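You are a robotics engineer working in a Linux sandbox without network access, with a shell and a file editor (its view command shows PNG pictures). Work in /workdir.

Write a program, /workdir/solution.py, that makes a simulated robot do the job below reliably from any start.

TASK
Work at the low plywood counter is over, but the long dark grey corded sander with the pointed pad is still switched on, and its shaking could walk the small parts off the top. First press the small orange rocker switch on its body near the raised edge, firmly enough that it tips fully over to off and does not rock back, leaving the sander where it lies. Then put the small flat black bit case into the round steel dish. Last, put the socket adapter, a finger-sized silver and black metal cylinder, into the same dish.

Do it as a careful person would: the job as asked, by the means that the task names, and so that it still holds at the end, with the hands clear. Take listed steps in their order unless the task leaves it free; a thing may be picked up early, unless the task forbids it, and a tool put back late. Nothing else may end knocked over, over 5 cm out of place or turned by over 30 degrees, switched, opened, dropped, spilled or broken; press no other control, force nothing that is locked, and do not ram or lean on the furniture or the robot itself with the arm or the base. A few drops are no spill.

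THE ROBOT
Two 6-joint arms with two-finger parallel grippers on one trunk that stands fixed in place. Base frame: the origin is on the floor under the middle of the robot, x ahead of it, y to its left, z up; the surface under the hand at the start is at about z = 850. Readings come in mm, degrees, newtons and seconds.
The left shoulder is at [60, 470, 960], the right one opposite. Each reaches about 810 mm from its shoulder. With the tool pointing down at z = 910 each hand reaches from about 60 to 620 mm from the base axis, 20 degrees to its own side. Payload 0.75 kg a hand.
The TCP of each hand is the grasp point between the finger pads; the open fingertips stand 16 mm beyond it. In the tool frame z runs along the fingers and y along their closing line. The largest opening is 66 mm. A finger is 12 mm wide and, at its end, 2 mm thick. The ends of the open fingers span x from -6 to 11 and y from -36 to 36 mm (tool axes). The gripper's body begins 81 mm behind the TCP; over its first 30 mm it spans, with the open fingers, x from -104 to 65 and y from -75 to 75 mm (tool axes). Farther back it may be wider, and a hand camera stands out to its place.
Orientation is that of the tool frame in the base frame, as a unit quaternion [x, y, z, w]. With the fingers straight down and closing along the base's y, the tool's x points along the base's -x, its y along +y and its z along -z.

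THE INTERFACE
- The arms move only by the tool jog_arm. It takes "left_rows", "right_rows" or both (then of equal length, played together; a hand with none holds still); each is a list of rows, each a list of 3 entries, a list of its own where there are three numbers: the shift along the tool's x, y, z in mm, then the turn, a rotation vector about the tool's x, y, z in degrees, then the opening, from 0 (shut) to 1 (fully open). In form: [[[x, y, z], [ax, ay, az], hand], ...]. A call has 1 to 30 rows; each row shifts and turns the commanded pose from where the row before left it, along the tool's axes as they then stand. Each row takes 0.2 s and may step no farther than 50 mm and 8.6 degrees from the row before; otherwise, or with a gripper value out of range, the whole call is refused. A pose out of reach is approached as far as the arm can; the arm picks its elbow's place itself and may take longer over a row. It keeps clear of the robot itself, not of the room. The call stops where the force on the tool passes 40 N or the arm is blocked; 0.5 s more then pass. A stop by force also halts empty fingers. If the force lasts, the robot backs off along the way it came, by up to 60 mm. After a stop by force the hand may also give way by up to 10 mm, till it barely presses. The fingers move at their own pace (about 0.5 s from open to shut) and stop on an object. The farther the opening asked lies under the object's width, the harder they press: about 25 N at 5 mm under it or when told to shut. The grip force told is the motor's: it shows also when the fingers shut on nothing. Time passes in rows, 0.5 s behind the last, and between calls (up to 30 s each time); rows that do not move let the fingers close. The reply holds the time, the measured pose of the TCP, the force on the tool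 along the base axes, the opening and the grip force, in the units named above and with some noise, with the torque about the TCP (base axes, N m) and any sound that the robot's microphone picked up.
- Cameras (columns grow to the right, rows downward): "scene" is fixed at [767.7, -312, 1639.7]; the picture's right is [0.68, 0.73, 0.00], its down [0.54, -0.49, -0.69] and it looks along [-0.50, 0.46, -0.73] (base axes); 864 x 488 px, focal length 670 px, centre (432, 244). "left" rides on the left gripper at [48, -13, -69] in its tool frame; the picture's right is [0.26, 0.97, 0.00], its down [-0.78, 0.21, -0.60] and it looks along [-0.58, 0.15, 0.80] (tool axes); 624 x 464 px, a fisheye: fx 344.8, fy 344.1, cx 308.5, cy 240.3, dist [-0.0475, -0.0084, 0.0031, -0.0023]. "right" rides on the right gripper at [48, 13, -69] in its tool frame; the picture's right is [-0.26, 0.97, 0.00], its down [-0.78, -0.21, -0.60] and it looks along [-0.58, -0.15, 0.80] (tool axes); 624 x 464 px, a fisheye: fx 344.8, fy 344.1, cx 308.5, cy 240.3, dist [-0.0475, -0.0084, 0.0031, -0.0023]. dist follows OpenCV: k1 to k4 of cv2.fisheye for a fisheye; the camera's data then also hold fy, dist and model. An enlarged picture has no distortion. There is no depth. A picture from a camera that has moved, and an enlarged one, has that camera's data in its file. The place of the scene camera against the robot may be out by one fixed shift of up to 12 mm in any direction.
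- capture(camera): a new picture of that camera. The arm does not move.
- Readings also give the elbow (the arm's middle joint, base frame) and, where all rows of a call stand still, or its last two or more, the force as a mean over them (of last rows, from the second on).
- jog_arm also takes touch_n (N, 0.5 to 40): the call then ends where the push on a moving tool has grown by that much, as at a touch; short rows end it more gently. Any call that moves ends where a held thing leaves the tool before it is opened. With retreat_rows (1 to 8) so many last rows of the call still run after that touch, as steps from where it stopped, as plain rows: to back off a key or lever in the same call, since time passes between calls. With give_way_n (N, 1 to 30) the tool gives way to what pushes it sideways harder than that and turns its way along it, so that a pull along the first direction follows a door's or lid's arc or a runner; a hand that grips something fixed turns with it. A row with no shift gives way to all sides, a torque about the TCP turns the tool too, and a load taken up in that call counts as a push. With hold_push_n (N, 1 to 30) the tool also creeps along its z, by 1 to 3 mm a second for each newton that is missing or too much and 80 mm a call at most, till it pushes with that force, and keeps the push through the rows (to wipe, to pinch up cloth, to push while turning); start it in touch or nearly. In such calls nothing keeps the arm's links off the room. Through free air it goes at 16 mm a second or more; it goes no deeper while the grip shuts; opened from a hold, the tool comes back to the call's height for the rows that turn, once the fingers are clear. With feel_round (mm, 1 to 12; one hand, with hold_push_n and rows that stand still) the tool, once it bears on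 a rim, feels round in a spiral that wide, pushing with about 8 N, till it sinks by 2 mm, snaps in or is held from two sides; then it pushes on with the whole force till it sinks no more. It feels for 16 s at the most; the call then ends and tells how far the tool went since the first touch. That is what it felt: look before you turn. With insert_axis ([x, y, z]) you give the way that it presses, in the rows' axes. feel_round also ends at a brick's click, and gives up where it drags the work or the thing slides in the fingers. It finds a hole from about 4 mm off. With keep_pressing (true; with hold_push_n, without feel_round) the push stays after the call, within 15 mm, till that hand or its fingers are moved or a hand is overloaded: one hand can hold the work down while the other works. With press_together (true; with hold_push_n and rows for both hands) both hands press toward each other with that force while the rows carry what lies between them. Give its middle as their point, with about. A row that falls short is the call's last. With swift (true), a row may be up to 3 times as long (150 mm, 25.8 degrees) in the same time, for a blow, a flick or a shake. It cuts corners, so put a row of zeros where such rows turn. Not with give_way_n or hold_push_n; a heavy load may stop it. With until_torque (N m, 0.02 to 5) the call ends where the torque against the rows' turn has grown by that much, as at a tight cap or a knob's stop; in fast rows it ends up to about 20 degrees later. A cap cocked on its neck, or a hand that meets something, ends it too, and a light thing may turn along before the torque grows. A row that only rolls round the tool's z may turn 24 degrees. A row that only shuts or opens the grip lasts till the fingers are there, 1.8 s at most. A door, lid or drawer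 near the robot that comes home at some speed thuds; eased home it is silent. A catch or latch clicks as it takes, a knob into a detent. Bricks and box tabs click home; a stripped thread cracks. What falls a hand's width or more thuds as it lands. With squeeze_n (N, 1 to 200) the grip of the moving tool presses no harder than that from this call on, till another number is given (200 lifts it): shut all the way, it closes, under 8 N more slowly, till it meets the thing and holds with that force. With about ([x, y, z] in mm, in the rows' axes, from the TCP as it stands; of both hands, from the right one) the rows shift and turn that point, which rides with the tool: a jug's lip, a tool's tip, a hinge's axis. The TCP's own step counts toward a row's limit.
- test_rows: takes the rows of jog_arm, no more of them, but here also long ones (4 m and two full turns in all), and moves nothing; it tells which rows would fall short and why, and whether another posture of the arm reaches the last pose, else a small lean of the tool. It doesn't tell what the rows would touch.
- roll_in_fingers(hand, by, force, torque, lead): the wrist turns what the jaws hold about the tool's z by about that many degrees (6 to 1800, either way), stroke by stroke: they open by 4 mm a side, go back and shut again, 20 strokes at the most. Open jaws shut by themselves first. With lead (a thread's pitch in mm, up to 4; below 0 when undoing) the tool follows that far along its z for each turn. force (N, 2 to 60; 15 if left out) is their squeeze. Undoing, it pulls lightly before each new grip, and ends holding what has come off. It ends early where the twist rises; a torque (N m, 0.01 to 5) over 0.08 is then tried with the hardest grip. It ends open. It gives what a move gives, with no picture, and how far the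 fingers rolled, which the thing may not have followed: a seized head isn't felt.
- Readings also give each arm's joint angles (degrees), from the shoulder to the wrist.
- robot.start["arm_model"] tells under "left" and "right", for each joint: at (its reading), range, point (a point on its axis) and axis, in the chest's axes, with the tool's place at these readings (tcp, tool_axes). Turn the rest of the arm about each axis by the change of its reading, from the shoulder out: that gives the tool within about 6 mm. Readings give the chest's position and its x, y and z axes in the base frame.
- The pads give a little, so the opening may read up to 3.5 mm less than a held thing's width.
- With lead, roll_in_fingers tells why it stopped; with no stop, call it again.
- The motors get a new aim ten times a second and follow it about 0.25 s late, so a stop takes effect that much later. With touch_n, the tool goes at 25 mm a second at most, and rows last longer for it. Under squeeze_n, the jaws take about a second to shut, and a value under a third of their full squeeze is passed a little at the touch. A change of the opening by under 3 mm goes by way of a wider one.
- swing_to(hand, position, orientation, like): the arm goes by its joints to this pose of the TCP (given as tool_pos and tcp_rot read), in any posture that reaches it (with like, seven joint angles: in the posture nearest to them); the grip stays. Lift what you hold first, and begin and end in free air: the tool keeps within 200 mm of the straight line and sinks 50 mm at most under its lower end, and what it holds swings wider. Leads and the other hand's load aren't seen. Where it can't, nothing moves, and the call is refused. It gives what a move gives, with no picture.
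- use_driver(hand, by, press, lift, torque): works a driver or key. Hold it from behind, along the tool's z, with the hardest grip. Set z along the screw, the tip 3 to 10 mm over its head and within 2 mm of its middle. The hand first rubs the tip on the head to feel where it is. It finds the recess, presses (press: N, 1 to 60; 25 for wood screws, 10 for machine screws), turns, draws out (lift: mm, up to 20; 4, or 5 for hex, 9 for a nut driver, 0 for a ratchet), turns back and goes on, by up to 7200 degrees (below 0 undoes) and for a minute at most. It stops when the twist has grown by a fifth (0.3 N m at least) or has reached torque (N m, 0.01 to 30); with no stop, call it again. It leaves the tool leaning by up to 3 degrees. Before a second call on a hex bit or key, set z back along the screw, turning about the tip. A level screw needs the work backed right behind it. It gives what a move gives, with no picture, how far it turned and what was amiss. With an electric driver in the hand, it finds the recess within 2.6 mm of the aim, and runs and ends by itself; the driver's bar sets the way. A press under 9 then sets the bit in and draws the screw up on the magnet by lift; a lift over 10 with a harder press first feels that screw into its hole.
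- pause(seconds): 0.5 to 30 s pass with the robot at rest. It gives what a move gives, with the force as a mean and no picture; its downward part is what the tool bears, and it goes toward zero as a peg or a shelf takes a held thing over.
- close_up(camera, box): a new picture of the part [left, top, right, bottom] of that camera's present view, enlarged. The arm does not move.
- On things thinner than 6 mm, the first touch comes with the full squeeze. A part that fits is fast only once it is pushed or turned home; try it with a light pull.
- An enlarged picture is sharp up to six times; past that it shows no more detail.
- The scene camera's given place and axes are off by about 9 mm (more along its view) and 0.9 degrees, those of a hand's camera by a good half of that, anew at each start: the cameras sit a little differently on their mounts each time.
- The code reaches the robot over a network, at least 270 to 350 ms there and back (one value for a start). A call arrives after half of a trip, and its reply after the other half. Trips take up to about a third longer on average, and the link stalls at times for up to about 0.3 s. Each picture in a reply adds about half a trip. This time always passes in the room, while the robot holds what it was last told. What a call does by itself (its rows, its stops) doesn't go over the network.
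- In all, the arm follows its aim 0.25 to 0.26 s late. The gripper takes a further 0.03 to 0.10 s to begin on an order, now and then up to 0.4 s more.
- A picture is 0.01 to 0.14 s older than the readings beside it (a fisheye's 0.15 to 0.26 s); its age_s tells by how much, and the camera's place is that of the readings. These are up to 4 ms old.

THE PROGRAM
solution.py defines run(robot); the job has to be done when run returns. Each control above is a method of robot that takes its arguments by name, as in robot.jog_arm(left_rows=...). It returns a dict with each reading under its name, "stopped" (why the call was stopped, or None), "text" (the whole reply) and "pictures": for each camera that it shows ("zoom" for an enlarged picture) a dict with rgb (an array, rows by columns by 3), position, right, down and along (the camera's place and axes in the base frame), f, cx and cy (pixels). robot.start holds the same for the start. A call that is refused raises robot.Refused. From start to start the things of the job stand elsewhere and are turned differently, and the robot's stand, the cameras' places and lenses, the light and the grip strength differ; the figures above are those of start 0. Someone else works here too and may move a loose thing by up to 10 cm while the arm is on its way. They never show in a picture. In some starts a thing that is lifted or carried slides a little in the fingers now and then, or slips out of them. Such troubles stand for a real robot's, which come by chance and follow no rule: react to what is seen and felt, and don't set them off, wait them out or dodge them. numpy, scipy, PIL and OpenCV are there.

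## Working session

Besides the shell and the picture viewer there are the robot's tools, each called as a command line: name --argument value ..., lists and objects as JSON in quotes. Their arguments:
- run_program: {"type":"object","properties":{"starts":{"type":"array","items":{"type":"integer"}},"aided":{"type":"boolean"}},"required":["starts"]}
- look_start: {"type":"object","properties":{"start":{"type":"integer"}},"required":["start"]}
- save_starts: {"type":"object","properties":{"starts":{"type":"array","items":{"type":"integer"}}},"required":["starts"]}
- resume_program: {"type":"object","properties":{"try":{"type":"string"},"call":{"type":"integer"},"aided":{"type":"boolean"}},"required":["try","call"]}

Start 0 reads:
t: 0.0
left_tool_pos: [297.2, 193.3, 1135.8]
left_tcp_rot: [0.001, 1.0, 0.004, -0.003]
left_force: [0.1, -0.1, 0.7]
left_torque: [0.02, -0.02, 0.02]
left_grip_width: 66.0
left_gripper_force: 0.0
left_joint angles: [49.4, 3.4, 0.0, 71.1, 0.0, 106.1, 49.3]
left_elbow: [111.0, 411.0, 1255.9]
right_tool_pos: [284.8, -54.3, 1086.5]
right_tcp_rot: [-0.001, 1.0, -0.006, -0.003]
right_force: [-0.3, 1.4, 0.5]
right_torque: [-0.1, 0.0, 0.0]
right_grip_width: 66.0
right_gripper_force: 0.0
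right_joint angles: [61.6, 26.5, 0.0, 47.1, 0.1, 107.2, 61.4]
right_elbow: [148.8, -305.1, 1201.9]
chest position: [-0.1, -0.1, 959.9]
chest axes: [[1.0, -0.0002, 0.0], [0.0002, 1.0, 0.0], [0.0, 0.0, 1.0]]
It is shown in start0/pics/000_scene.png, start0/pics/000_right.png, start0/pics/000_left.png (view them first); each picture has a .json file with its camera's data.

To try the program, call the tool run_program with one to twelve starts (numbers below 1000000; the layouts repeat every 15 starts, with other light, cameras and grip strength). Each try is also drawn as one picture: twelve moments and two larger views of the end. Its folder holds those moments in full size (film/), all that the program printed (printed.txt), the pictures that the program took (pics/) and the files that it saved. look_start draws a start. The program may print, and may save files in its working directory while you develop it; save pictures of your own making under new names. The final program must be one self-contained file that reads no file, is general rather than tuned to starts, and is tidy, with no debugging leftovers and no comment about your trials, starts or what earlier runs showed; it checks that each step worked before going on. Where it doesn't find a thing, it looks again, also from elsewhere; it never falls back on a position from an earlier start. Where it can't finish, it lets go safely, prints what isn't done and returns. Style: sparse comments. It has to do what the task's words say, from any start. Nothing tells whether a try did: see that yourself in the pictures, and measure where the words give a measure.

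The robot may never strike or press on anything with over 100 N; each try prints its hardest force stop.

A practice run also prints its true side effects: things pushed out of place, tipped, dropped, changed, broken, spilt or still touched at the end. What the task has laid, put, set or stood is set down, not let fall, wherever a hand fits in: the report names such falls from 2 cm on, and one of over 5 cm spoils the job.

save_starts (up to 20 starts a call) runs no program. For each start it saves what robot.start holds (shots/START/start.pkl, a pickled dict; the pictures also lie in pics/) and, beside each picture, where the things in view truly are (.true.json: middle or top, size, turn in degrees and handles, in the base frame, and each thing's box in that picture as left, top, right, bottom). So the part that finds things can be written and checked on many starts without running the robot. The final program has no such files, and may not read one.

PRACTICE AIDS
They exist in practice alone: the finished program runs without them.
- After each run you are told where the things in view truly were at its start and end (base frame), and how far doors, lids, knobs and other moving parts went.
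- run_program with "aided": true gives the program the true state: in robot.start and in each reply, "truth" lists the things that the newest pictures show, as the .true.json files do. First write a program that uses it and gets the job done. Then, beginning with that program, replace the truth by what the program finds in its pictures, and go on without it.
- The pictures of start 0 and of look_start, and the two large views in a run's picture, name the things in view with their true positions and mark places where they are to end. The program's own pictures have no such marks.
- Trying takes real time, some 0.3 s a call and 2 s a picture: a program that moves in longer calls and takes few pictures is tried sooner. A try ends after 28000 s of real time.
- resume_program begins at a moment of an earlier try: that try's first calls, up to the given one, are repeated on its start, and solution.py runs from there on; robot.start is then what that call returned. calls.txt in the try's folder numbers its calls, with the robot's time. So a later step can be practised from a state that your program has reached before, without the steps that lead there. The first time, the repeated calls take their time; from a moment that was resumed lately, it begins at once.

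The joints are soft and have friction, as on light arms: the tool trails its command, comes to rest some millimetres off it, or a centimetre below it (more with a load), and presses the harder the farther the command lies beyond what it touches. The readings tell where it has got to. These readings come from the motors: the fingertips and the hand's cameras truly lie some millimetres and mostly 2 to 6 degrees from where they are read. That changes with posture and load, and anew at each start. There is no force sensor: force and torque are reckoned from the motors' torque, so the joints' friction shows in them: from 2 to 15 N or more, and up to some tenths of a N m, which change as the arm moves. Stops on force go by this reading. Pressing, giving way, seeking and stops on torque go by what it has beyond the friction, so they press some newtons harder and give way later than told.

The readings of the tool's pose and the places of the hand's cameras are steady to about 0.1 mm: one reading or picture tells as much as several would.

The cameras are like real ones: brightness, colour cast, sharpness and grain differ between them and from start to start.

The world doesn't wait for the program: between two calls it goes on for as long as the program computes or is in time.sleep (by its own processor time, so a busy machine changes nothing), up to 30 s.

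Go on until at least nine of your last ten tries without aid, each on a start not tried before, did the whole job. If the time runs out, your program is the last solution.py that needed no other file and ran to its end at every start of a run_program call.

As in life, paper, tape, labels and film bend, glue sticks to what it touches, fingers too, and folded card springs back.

```bash
cd /workdir; ls -laR . | head -50; cat start0/pics/*.json; nproc; free -g; python3 -c "import cv2, scipy, numpy; print(cv2.__version__, scipy.__version__, numpy.__version__)"; python3 --version; pip list 2>/dev/null
```

```text
.:
total 16
drwxr-xr-x  4 agent agent 4096 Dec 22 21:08 .
drwxr-xr-x 22 root  root  4096 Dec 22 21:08 ..
drwxr-xr-x  2 agent agent 4096 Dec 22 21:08 pics
drwxr-xr-x  3 agent agent 4096 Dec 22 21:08 start0

./pics:
total 8
drwxr-xr-x 2 agent agent 4096 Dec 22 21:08 .
drwxr-xr-x 4 agent agent 4096 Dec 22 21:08 ..

./start0:
total 12
drwxr-xr-x 3 agent agent 4096 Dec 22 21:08 .
drwxr-xr-x 4 agent agent 4096 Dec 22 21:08 ..
drwxr-xr-x 2 agent agent 4096 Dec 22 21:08 pics

./start0/pics:
total 1288
drwxr-xr-x 2 agent agent   4096 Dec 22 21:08 .
drwxr-xr-x 3 agent agent   4096 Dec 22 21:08 ..
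-rw-r--r-- 1 agent agent    272 Jan  1  1970 000_left.json
-rw-r--r-- 1 agent agent 415866 Jan  1  1970 000_left.png
-rw-r--r-- 1 agent agent    275 Jan  1  1970 000_right.json
-rw-r--r-- 1 agent agent 361448 Jan  1  1970 000_right.png
-rw-r--r-- 1 agent agent    195 Jan  1  1970 000_scene.json
-rw-r--r-- 1 agent agent 515825 Jan  1  1970 000_scene.png
{"position": [249.2, 180.4, 1205.2], "right": [-0.2541, 0.9671, 0.0116], "down": [0.7804, 0.198, 0.593], "along": [0.5712, 0.1598, -0.8051], "f": 344.8, "cx": 308.5, "cy": 240.3, "fy": 344.1, "dist": [-0.0475, -0.0084, 0.0031, -0.0023], "model": "fisheye", "age_s": 0.198}{"position": [237.8, -42.0, 1156.9], "right": [0.2547, 0.967, -0.0121], "down": [0.7803, -0.1981, 0.5933], "along": [0.5712, -0.1605, -0.8049], "f": 344.8, "cx": 308.5, "cy": 240.3, "fy": 344.1, "dist": [-0.0475, -0.0084, 0.0031, -0.0023], "model": "fisheye", "age_s": 0.213}{"position": [767.7, -312.0, 1639.7], "right": [0.6781, 0.735, 0.0], "down": [0.5352, -0.4938, -0.6854], "along": [-0.5037, 0.4648, -0.7282], "f": 670.4, "cx": 432.0, "cy": 244.0, "age_s": 0.102}2
               total        used        free      shared  buff/cache   available
Mem:               3           0           3           0           0           3
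Swap:              0           0           0
4.12.0 1.16.1 2.3.5
Python 3.13.15
```

View /workdir/start0/pics/000_scene.png

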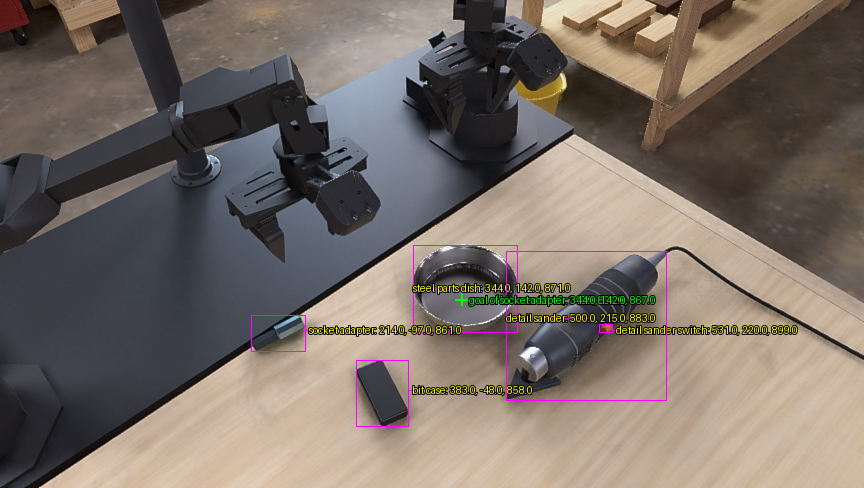

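View /workdir/start0/pics/000_right.png

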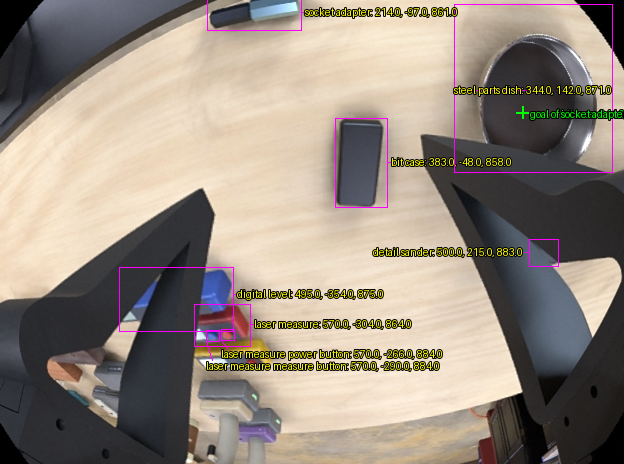

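View /workdir/start0/pics/000_left.png

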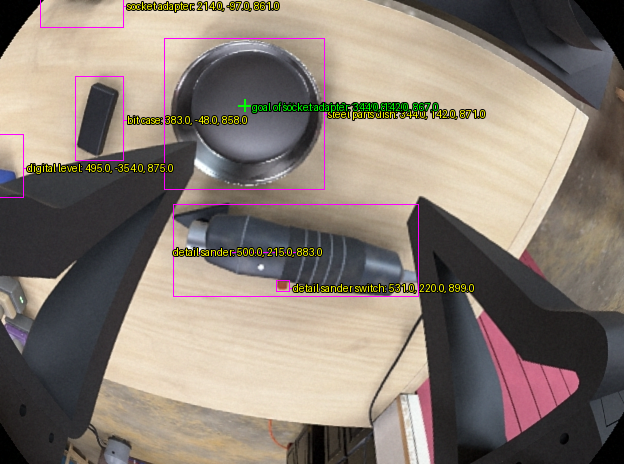

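save_starts --starts '[0,1,2,3,4,5,6,7,8,9,10,11,12,13,14,15,16,17,18,19]'

```text
shots/0: start.pkl, pics/000_scene.true.json, pics/000_right.true.json, pics/000_left.true.json
shots/1: start.pkl, pics/000_scene.true.json, pics/000_right.true.json, pics/000_left.true.json
shots/2: start.pkl, pics/000_scene.true.json, pics/000_right.true.json, pics/000_left.true.json
shots/3: start.pkl, pics/000_scene.true.json, pics/000_right.true.json, pics/000_left.true.json
shots/4: start.pkl, pics/000_scene.true.json, pics/000_right.true.json, pics/000_left.true.json
shots/5: start.pkl, pics/000_scene.true.json, pics/000_right.true.json, pics/000_left.true.json
shots/6: start.pkl, pics/000_scene.true.json, pics/000_right.true.json, pics/000_left.true.json
shots/7: start.pkl, pics/000_scene.true.json, pics/000_right.true.json, pics/000_left.true.json
shots/8: start.pkl, pics/000_scene.true.json, pics/000_right.true.json, pics/000_left.true.json
shots/9: start.pkl, pics/000_scene.true.json, pics/000_right.true.json, pics/000_left.true.json
shots/10: start.pkl, pics/000_scene.true.json, pics/000_right.true.json, pics/000_left.true.json
shots/11: start.pkl, pics/000_scene.true.json, pics/000_right.true.json, pics/000_left.true.json
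shots/12: start.pkl, pics/000_scene.true.json, pics/000_right.true.json, pics/000_left.true.json
shots/13: start.pkl, pics/000_scene.true.json, pics/000_right.true.json, pics/000_left.true.json
shots/14: start.pkl, pics/000_scene.true.json, pics/000_right.true.json, pics/000_left.true.json
shots/15: start.pkl, pics/000_scene.true.json, pics/000_right.true.json, pics/000_left.true.json
shots/16: start.pkl, pics/000_scene.true.json, pics/000_right.true.json, pics/000_left.true.json
shots/17: start.pkl, pics/000_scene.true.json, pics/000_right.true.json, pics/000_left.true.json
shots/18: start.pkl, pics/000_scene.true.json, pics/000_right.true.json, pics/000_left.true.json
shots/19: start.pkl, pics/000_scene.true.json, pics/000_right.true.json, pics/000_left.true.json
```

```bash
cd /workdir; ls shots/0 shots/0/pics; cat shots/0/pics/000_scene.true.json; echo; cat shots/0/pics/000_right.true.json; echo; python3 -c "
import pickle
d=pickle.load(open('shots/0/start.pkl','rb'))
for k,v in d.items():
    if k=='pictures':
        for c,p in v.items(): print(c,{a:(b.shape if hasattr(b,'shape') else b) for a,b in p.items()})
    else: print(k,repr(v))
"
```

```text
shots/0:
pics
start.pkl

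shots/0/pics:
000_left.json
000_left.png
000_left.true.json
000_right.json
000_right.png
000_right.true.json
000_scene.json
000_scene.png
000_scene.true.json
{"time_s": 0.0, "things": [{"name": "detail sander switch", "centre": [531.0, 220.0, 899.0], "handles": [[534.0, 220.0, 903.0]], "moves": "turns", "axis": [0.0, -1.0, 0.0], "pivot": [522.0, 220.0, 892.0], "now": 30.0, "shut_open": [0.0, 30.0], "box": [599, 324, 612, 332]}, {"name": "bit case", "centre": [383.0, -48.0, 858.0], "size": [90.0, 40.0, 16.0], "yaw": 164.0, "tilt": 0, "foot_top_z": [850.0, 866.0], "box": [356, 360, 408, 426]}, {"name": "steel parts dish", "centre": [344.0, 142.0, 871.0], "size": [150.0, 146.0, 42.0], "yaw": 107.0, "tilt": 0, "foot_top_z": [850.0, 892.0], "box": [413, 245, 517, 332]}, {"name": "socket adapter", "centre": [214.0, -97.0, 861.0], "size": [75.0, 22.0, 22.0], "yaw": -98.0, "tilt": 0, "foot_top_z": [850.0, 872.0], "box": [251, 315, 305, 351]}, {"name": "detail sander", "centre": [500.0, 215.0, 883.0], "size": [300.0, 70.0, 67.0], "yaw": -90.0, "tilt": 0, "foot_top_z": [850.0, 917.0], "box": [506, 251, 666, 400]}, {"name": "laser measure power button", "centre": [570.0, -266.0, 884.0], "moves": "slides", "axis": [0.0, 0.0, -1.0], "now": -0.0, "shut_open": [0.0, 4.0]}, {"name": "laser measure measure button", "centre": [570.0, -290.0, 884.0], "moves": "slides", "axis": [0.0, 0.0, -1.0], "now": -0.0, "shut_open": [0.0, 4.0]}, {"name": "digital level", "centre": [495.0, -354.0, 875.0], "size": [240.0, 32.0, 50.0], "yaw": -90.0, "tilt": 0, "foot_top_z": [850.0, 900.0]}, {"name": "laser measure", "centre": [570.0, -304.0, 864.0], "size": [120.0, 48.0, 28.0], "yaw": -90.0, "tilt": 0, "foot_top_z": [850.0, 878.0]}]}
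{"time_s": 0.0, "things": [{"name": "detail sander switch", "centre": [531.0, 220.0, 899.0], "handles": [[534.0, 220.0, 903.0]], "moves": "turns", "axis": [0.0, -1.0, 0.0], "pivot": [522.0, 220.0, 892.0], "now": 30.0, "shut_open": [0.0, 30.0]}, {"name": "bit case", "centre": [383.0, -48.0, 858.0], "size": [90.0, 40.0, 16.0], "yaw": 164.0, "tilt": 0, "foot_top_z": [850.0, 866.0], "box": [335, 118, 387, 207]}, {"name": "steel parts dish", "centre": [344.0, 142.0, 871.0], "size": [150.0, 146.0, 42.0], "yaw": 107.0, "tilt": 0, "foot_top_z": [850.0, 892.0], "box": [454, 4, 612, 172]}, {"name": "socket adapter", "centre": [214.0, -97.0, 861.0], "size": [75.0, 22.0, 22.0], "yaw": -98.0, "tilt": 0, "foot_top_z": [850.0, 872.0], "box": [207, -9, 301, 30]}, {"name": "detail sander", "centre": [500.0, 215.0, 883.0], "size": [300.0, 70.0, 67.0], "yaw": -90.0, "tilt": 0, "foot_top_z": [850.0, 917.0], "box": [529, 239, 558, 266]}, {"name": "laser measure power button", "centre": [570.0, -266.0, 884.0], "moves": "slides", "axis": [0.0, 0.0, -1.0], "now": -0.0, "shut_open": [0.0, 4.0], "box": [221, 329, 234, 340]}, {"name": "laser measure measure button", "centre": [570.0, -290.0, 884.0], "moves": "slides", "axis": [0.0, 0.0, -1.0], "now": -0.0, "shut_open": [0.0, 4.0], "box": [206, 330, 219, 341]}, {"name": "digital level", "centre": [495.0, -354.0, 875.0], "size": [240.0, 32.0, 50.0], "yaw": -90.0, "tilt": 0, "foot_top_z": [850.0, 900.0], "box": [119, 267, 233, 331]}, {"name": "laser measure", "centre": [570.0, -304.0, 864.0], "size": [120.0, 48.0, 28.0], "yaw": -90.0, "tilt": 0, "foot_top_z": [850.0, 878.0], "box": [194, 304, 250, 346]}]}
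stopped None
text 't: 0.0\nleft_tool_pos: [297.2, 193.3, 1135.8]\nleft_tcp_rot: [0.001, 1.0, 0.004, -0.003]\nleft_force: [0.1, -0.1, 0.7]\nleft_torque: [0.02, -0.02, 0.02]\nleft_grip_width: 66.0\nleft_gripper_force: 0.0\nleft_joint angles: [49.4, 3.4, 0.0, 71.1, 0.0, 106.1, 49.3]\nleft_elbow: [111.0, 411.0, 1255.9]\nright_tool_pos: [284.8, -54.3, 1086.5]\nright_tcp_rot: [-0.001, 1.0, -0.006, -0.003]\nright_force: [-0.3, 1.4, 0.5]\nright_torque: [-0.1, 0.0, 0.0]\nright_grip_width: 66.0\nright_gripper_force: 0.0\nright_joint angles: [61.6, 26.5, 0.0, 47.1, 0.1, 107.2, 61.4]\nright_elbow: [148.8, -305.1, 1201.9]\nchest position: [-0.1, -0.1, 959.9]\nchest axes: [[1.0, -0.0002, 0.0], [0.0002, 1.0, 0.0], [0.0, 0.0, 1.0]]'
t 0.0
left_tool_pos [297.2, 193.3, 1135.8]
left_tcp_rot [0.001, 1.0, 0.004, -0.003]
left_force [0.1, -0.1, 0.7]
left_torque [0.02, -0.02, 0.02]
left_grip_width 66.0
left_gripper_force 0.0
left_joint angles [49.4, 3.4, 0.0, 71.1, 0.0, 106.1, 49.3]
left_elbow [111.0, 411.0, 1255.9]
right_tool_pos [284.8, -54.3, 1086.5]
right_tcp_rot [-0.001, 1.0, -0.006, -0.003]
right_force [-0.3, 1.4, 0.5]
right_torque [-0.1, 0.0, 0.0]
right_grip_width 66.0
right_gripper_force 0.0
right_joint angles [61.6, 26.5, 0.0, 47.1, 0.1, 107.2, 61.4]
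right_elbow [148.8, -305.1, 1201.9]
chest position [-0.1, -0.1, 959.9]
chest axes [[1.0, -0.0002, 0.0], [0.0002, 1.0, 0.0], [0.0, 0.0, 1.0]]
scene {'position': (3,), 'right': (3,), 'down': (3,), 'along': (3,), 'f': 670.4, 'cx': 432.0, 'cy': 244.0, 'age_s': 0.102, 'rgb': (488, 864, 3)}
right {'position': (3,), 'right': (3,), 'down': (3,), 'along': (3,), 'f': 344.8, 'cx': 308.5, 'cy': 240.3, 'fy': 344.1, 'dist': (4,), 'model': 'fisheye', 'age_s': 0.213, 'rgb': (464, 624, 3)}
left {'position': (3,), 'right': (3,), 'down': (3,), 'along': (3,), 'f': 344.8, 'cx': 308.5, 'cy': 240.3, 'fy': 344.1, 'dist': (4,), 'model': 'fisheye', 'age_s': 0.198, 'rgb': (464, 624, 3)}
arm_model {'left': {'at': [49.4, 3.45, 0.0, 71.11, 0.01, 106.1, 49.29], 'range': [[-175.0, 175.0], [-104.0, 70.0], [0.0, 0.0], [2.0, 178.0], [-175.0, 175.0], [-105.0, 126.0], [-175.0, 175.0]], 'point': [[60.0, 470.0, -48.0], [60.0, 470.0, 0.0], [60.0, 470.0, 0.0], [110.4, 411.2, 295.9], [235.9, 264.8, 349.1], [298.6, 191.6, 375.7], [297.8, 192.5, 271.0]], 'axis': [[0.0, 0.0, -1.0], [0.7593, 0.6507, 0.0], [0.0, 0.0, 0.0], [0.7593, 0.6507, 0.0], [-0.6272, 0.7319, -0.2662], [0.7593, 0.6507, -0.0001], [0.0076, -0.0087, 0.9999]], 'slides': [False, False, False, False, False, False, False], 'tcp': [297.2, 193.3, 176.0], 'tool_axes': [[-1.0, 0.0011, 0.0068], [0.0012, 1.0, 0.0087], [-0.0068, 0.0087, -0.9999]]}, 'right': {'at': [61.58, 26.53, 0.0, 47.12, 0.06, 107.16, 61.43], 'range': [[-175.0, 175.0], [-104.0, 70.0], [0.0, 0.0], [2.0, 178.0], [-175.0, 175.0], [-105.0, 126.0], [-175.0, 175.0]], 'point': [[60.0, -470.0, -48.1], [60.0, -470.0, 0.0], [60.0, -470.0, 0.0], [149.1, -305.3, 241.8], [240.5, -136.5, 298.1], [286.2, -52.1, 326.2], [285.4, -53.4, 221.5]], 'axis': [[0.0, 0.0, 1.0], [-0.8795, 0.476, 0.0], [0.0, 0.0, 0.0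], [-0.8795, 0.476, 0.0], [0.4567, 0.8439, 0.2815], [-0.8796, 0.4757, 0.001], [-0.0076, -0.012, -0.9999]], 'slides': [False, False, False, False, False, False, False], 'tcp': [284.7, -54.5, 126.5], 'tool_axes': [[-1.0, -0.0021, 0.0068], [-0.0021, 0.9999, -0.0119], [-0.0068, -0.012, -0.9999]]}}
```

```bash
cd /workdir; mkdir -p dev; python3 -c "
import cv2,numpy as np
for n,rng in enumerate([range(0,6),range(6,12),range(12,18)]):
    ims=[cv2.imread(f'shots/{i}/pics/000_scene.png') for i in rng]
    for i,im in zip(rng,ims): cv2.putText(im,str(i),(10,30),0,1,(0,255,255),2)
    cv2.imwrite(f'dev/m{n}.png',np.vstack([np.hstack(ims[k:k+2]) for k in (0,2,4)]))
"
```

```text
(no output)
```

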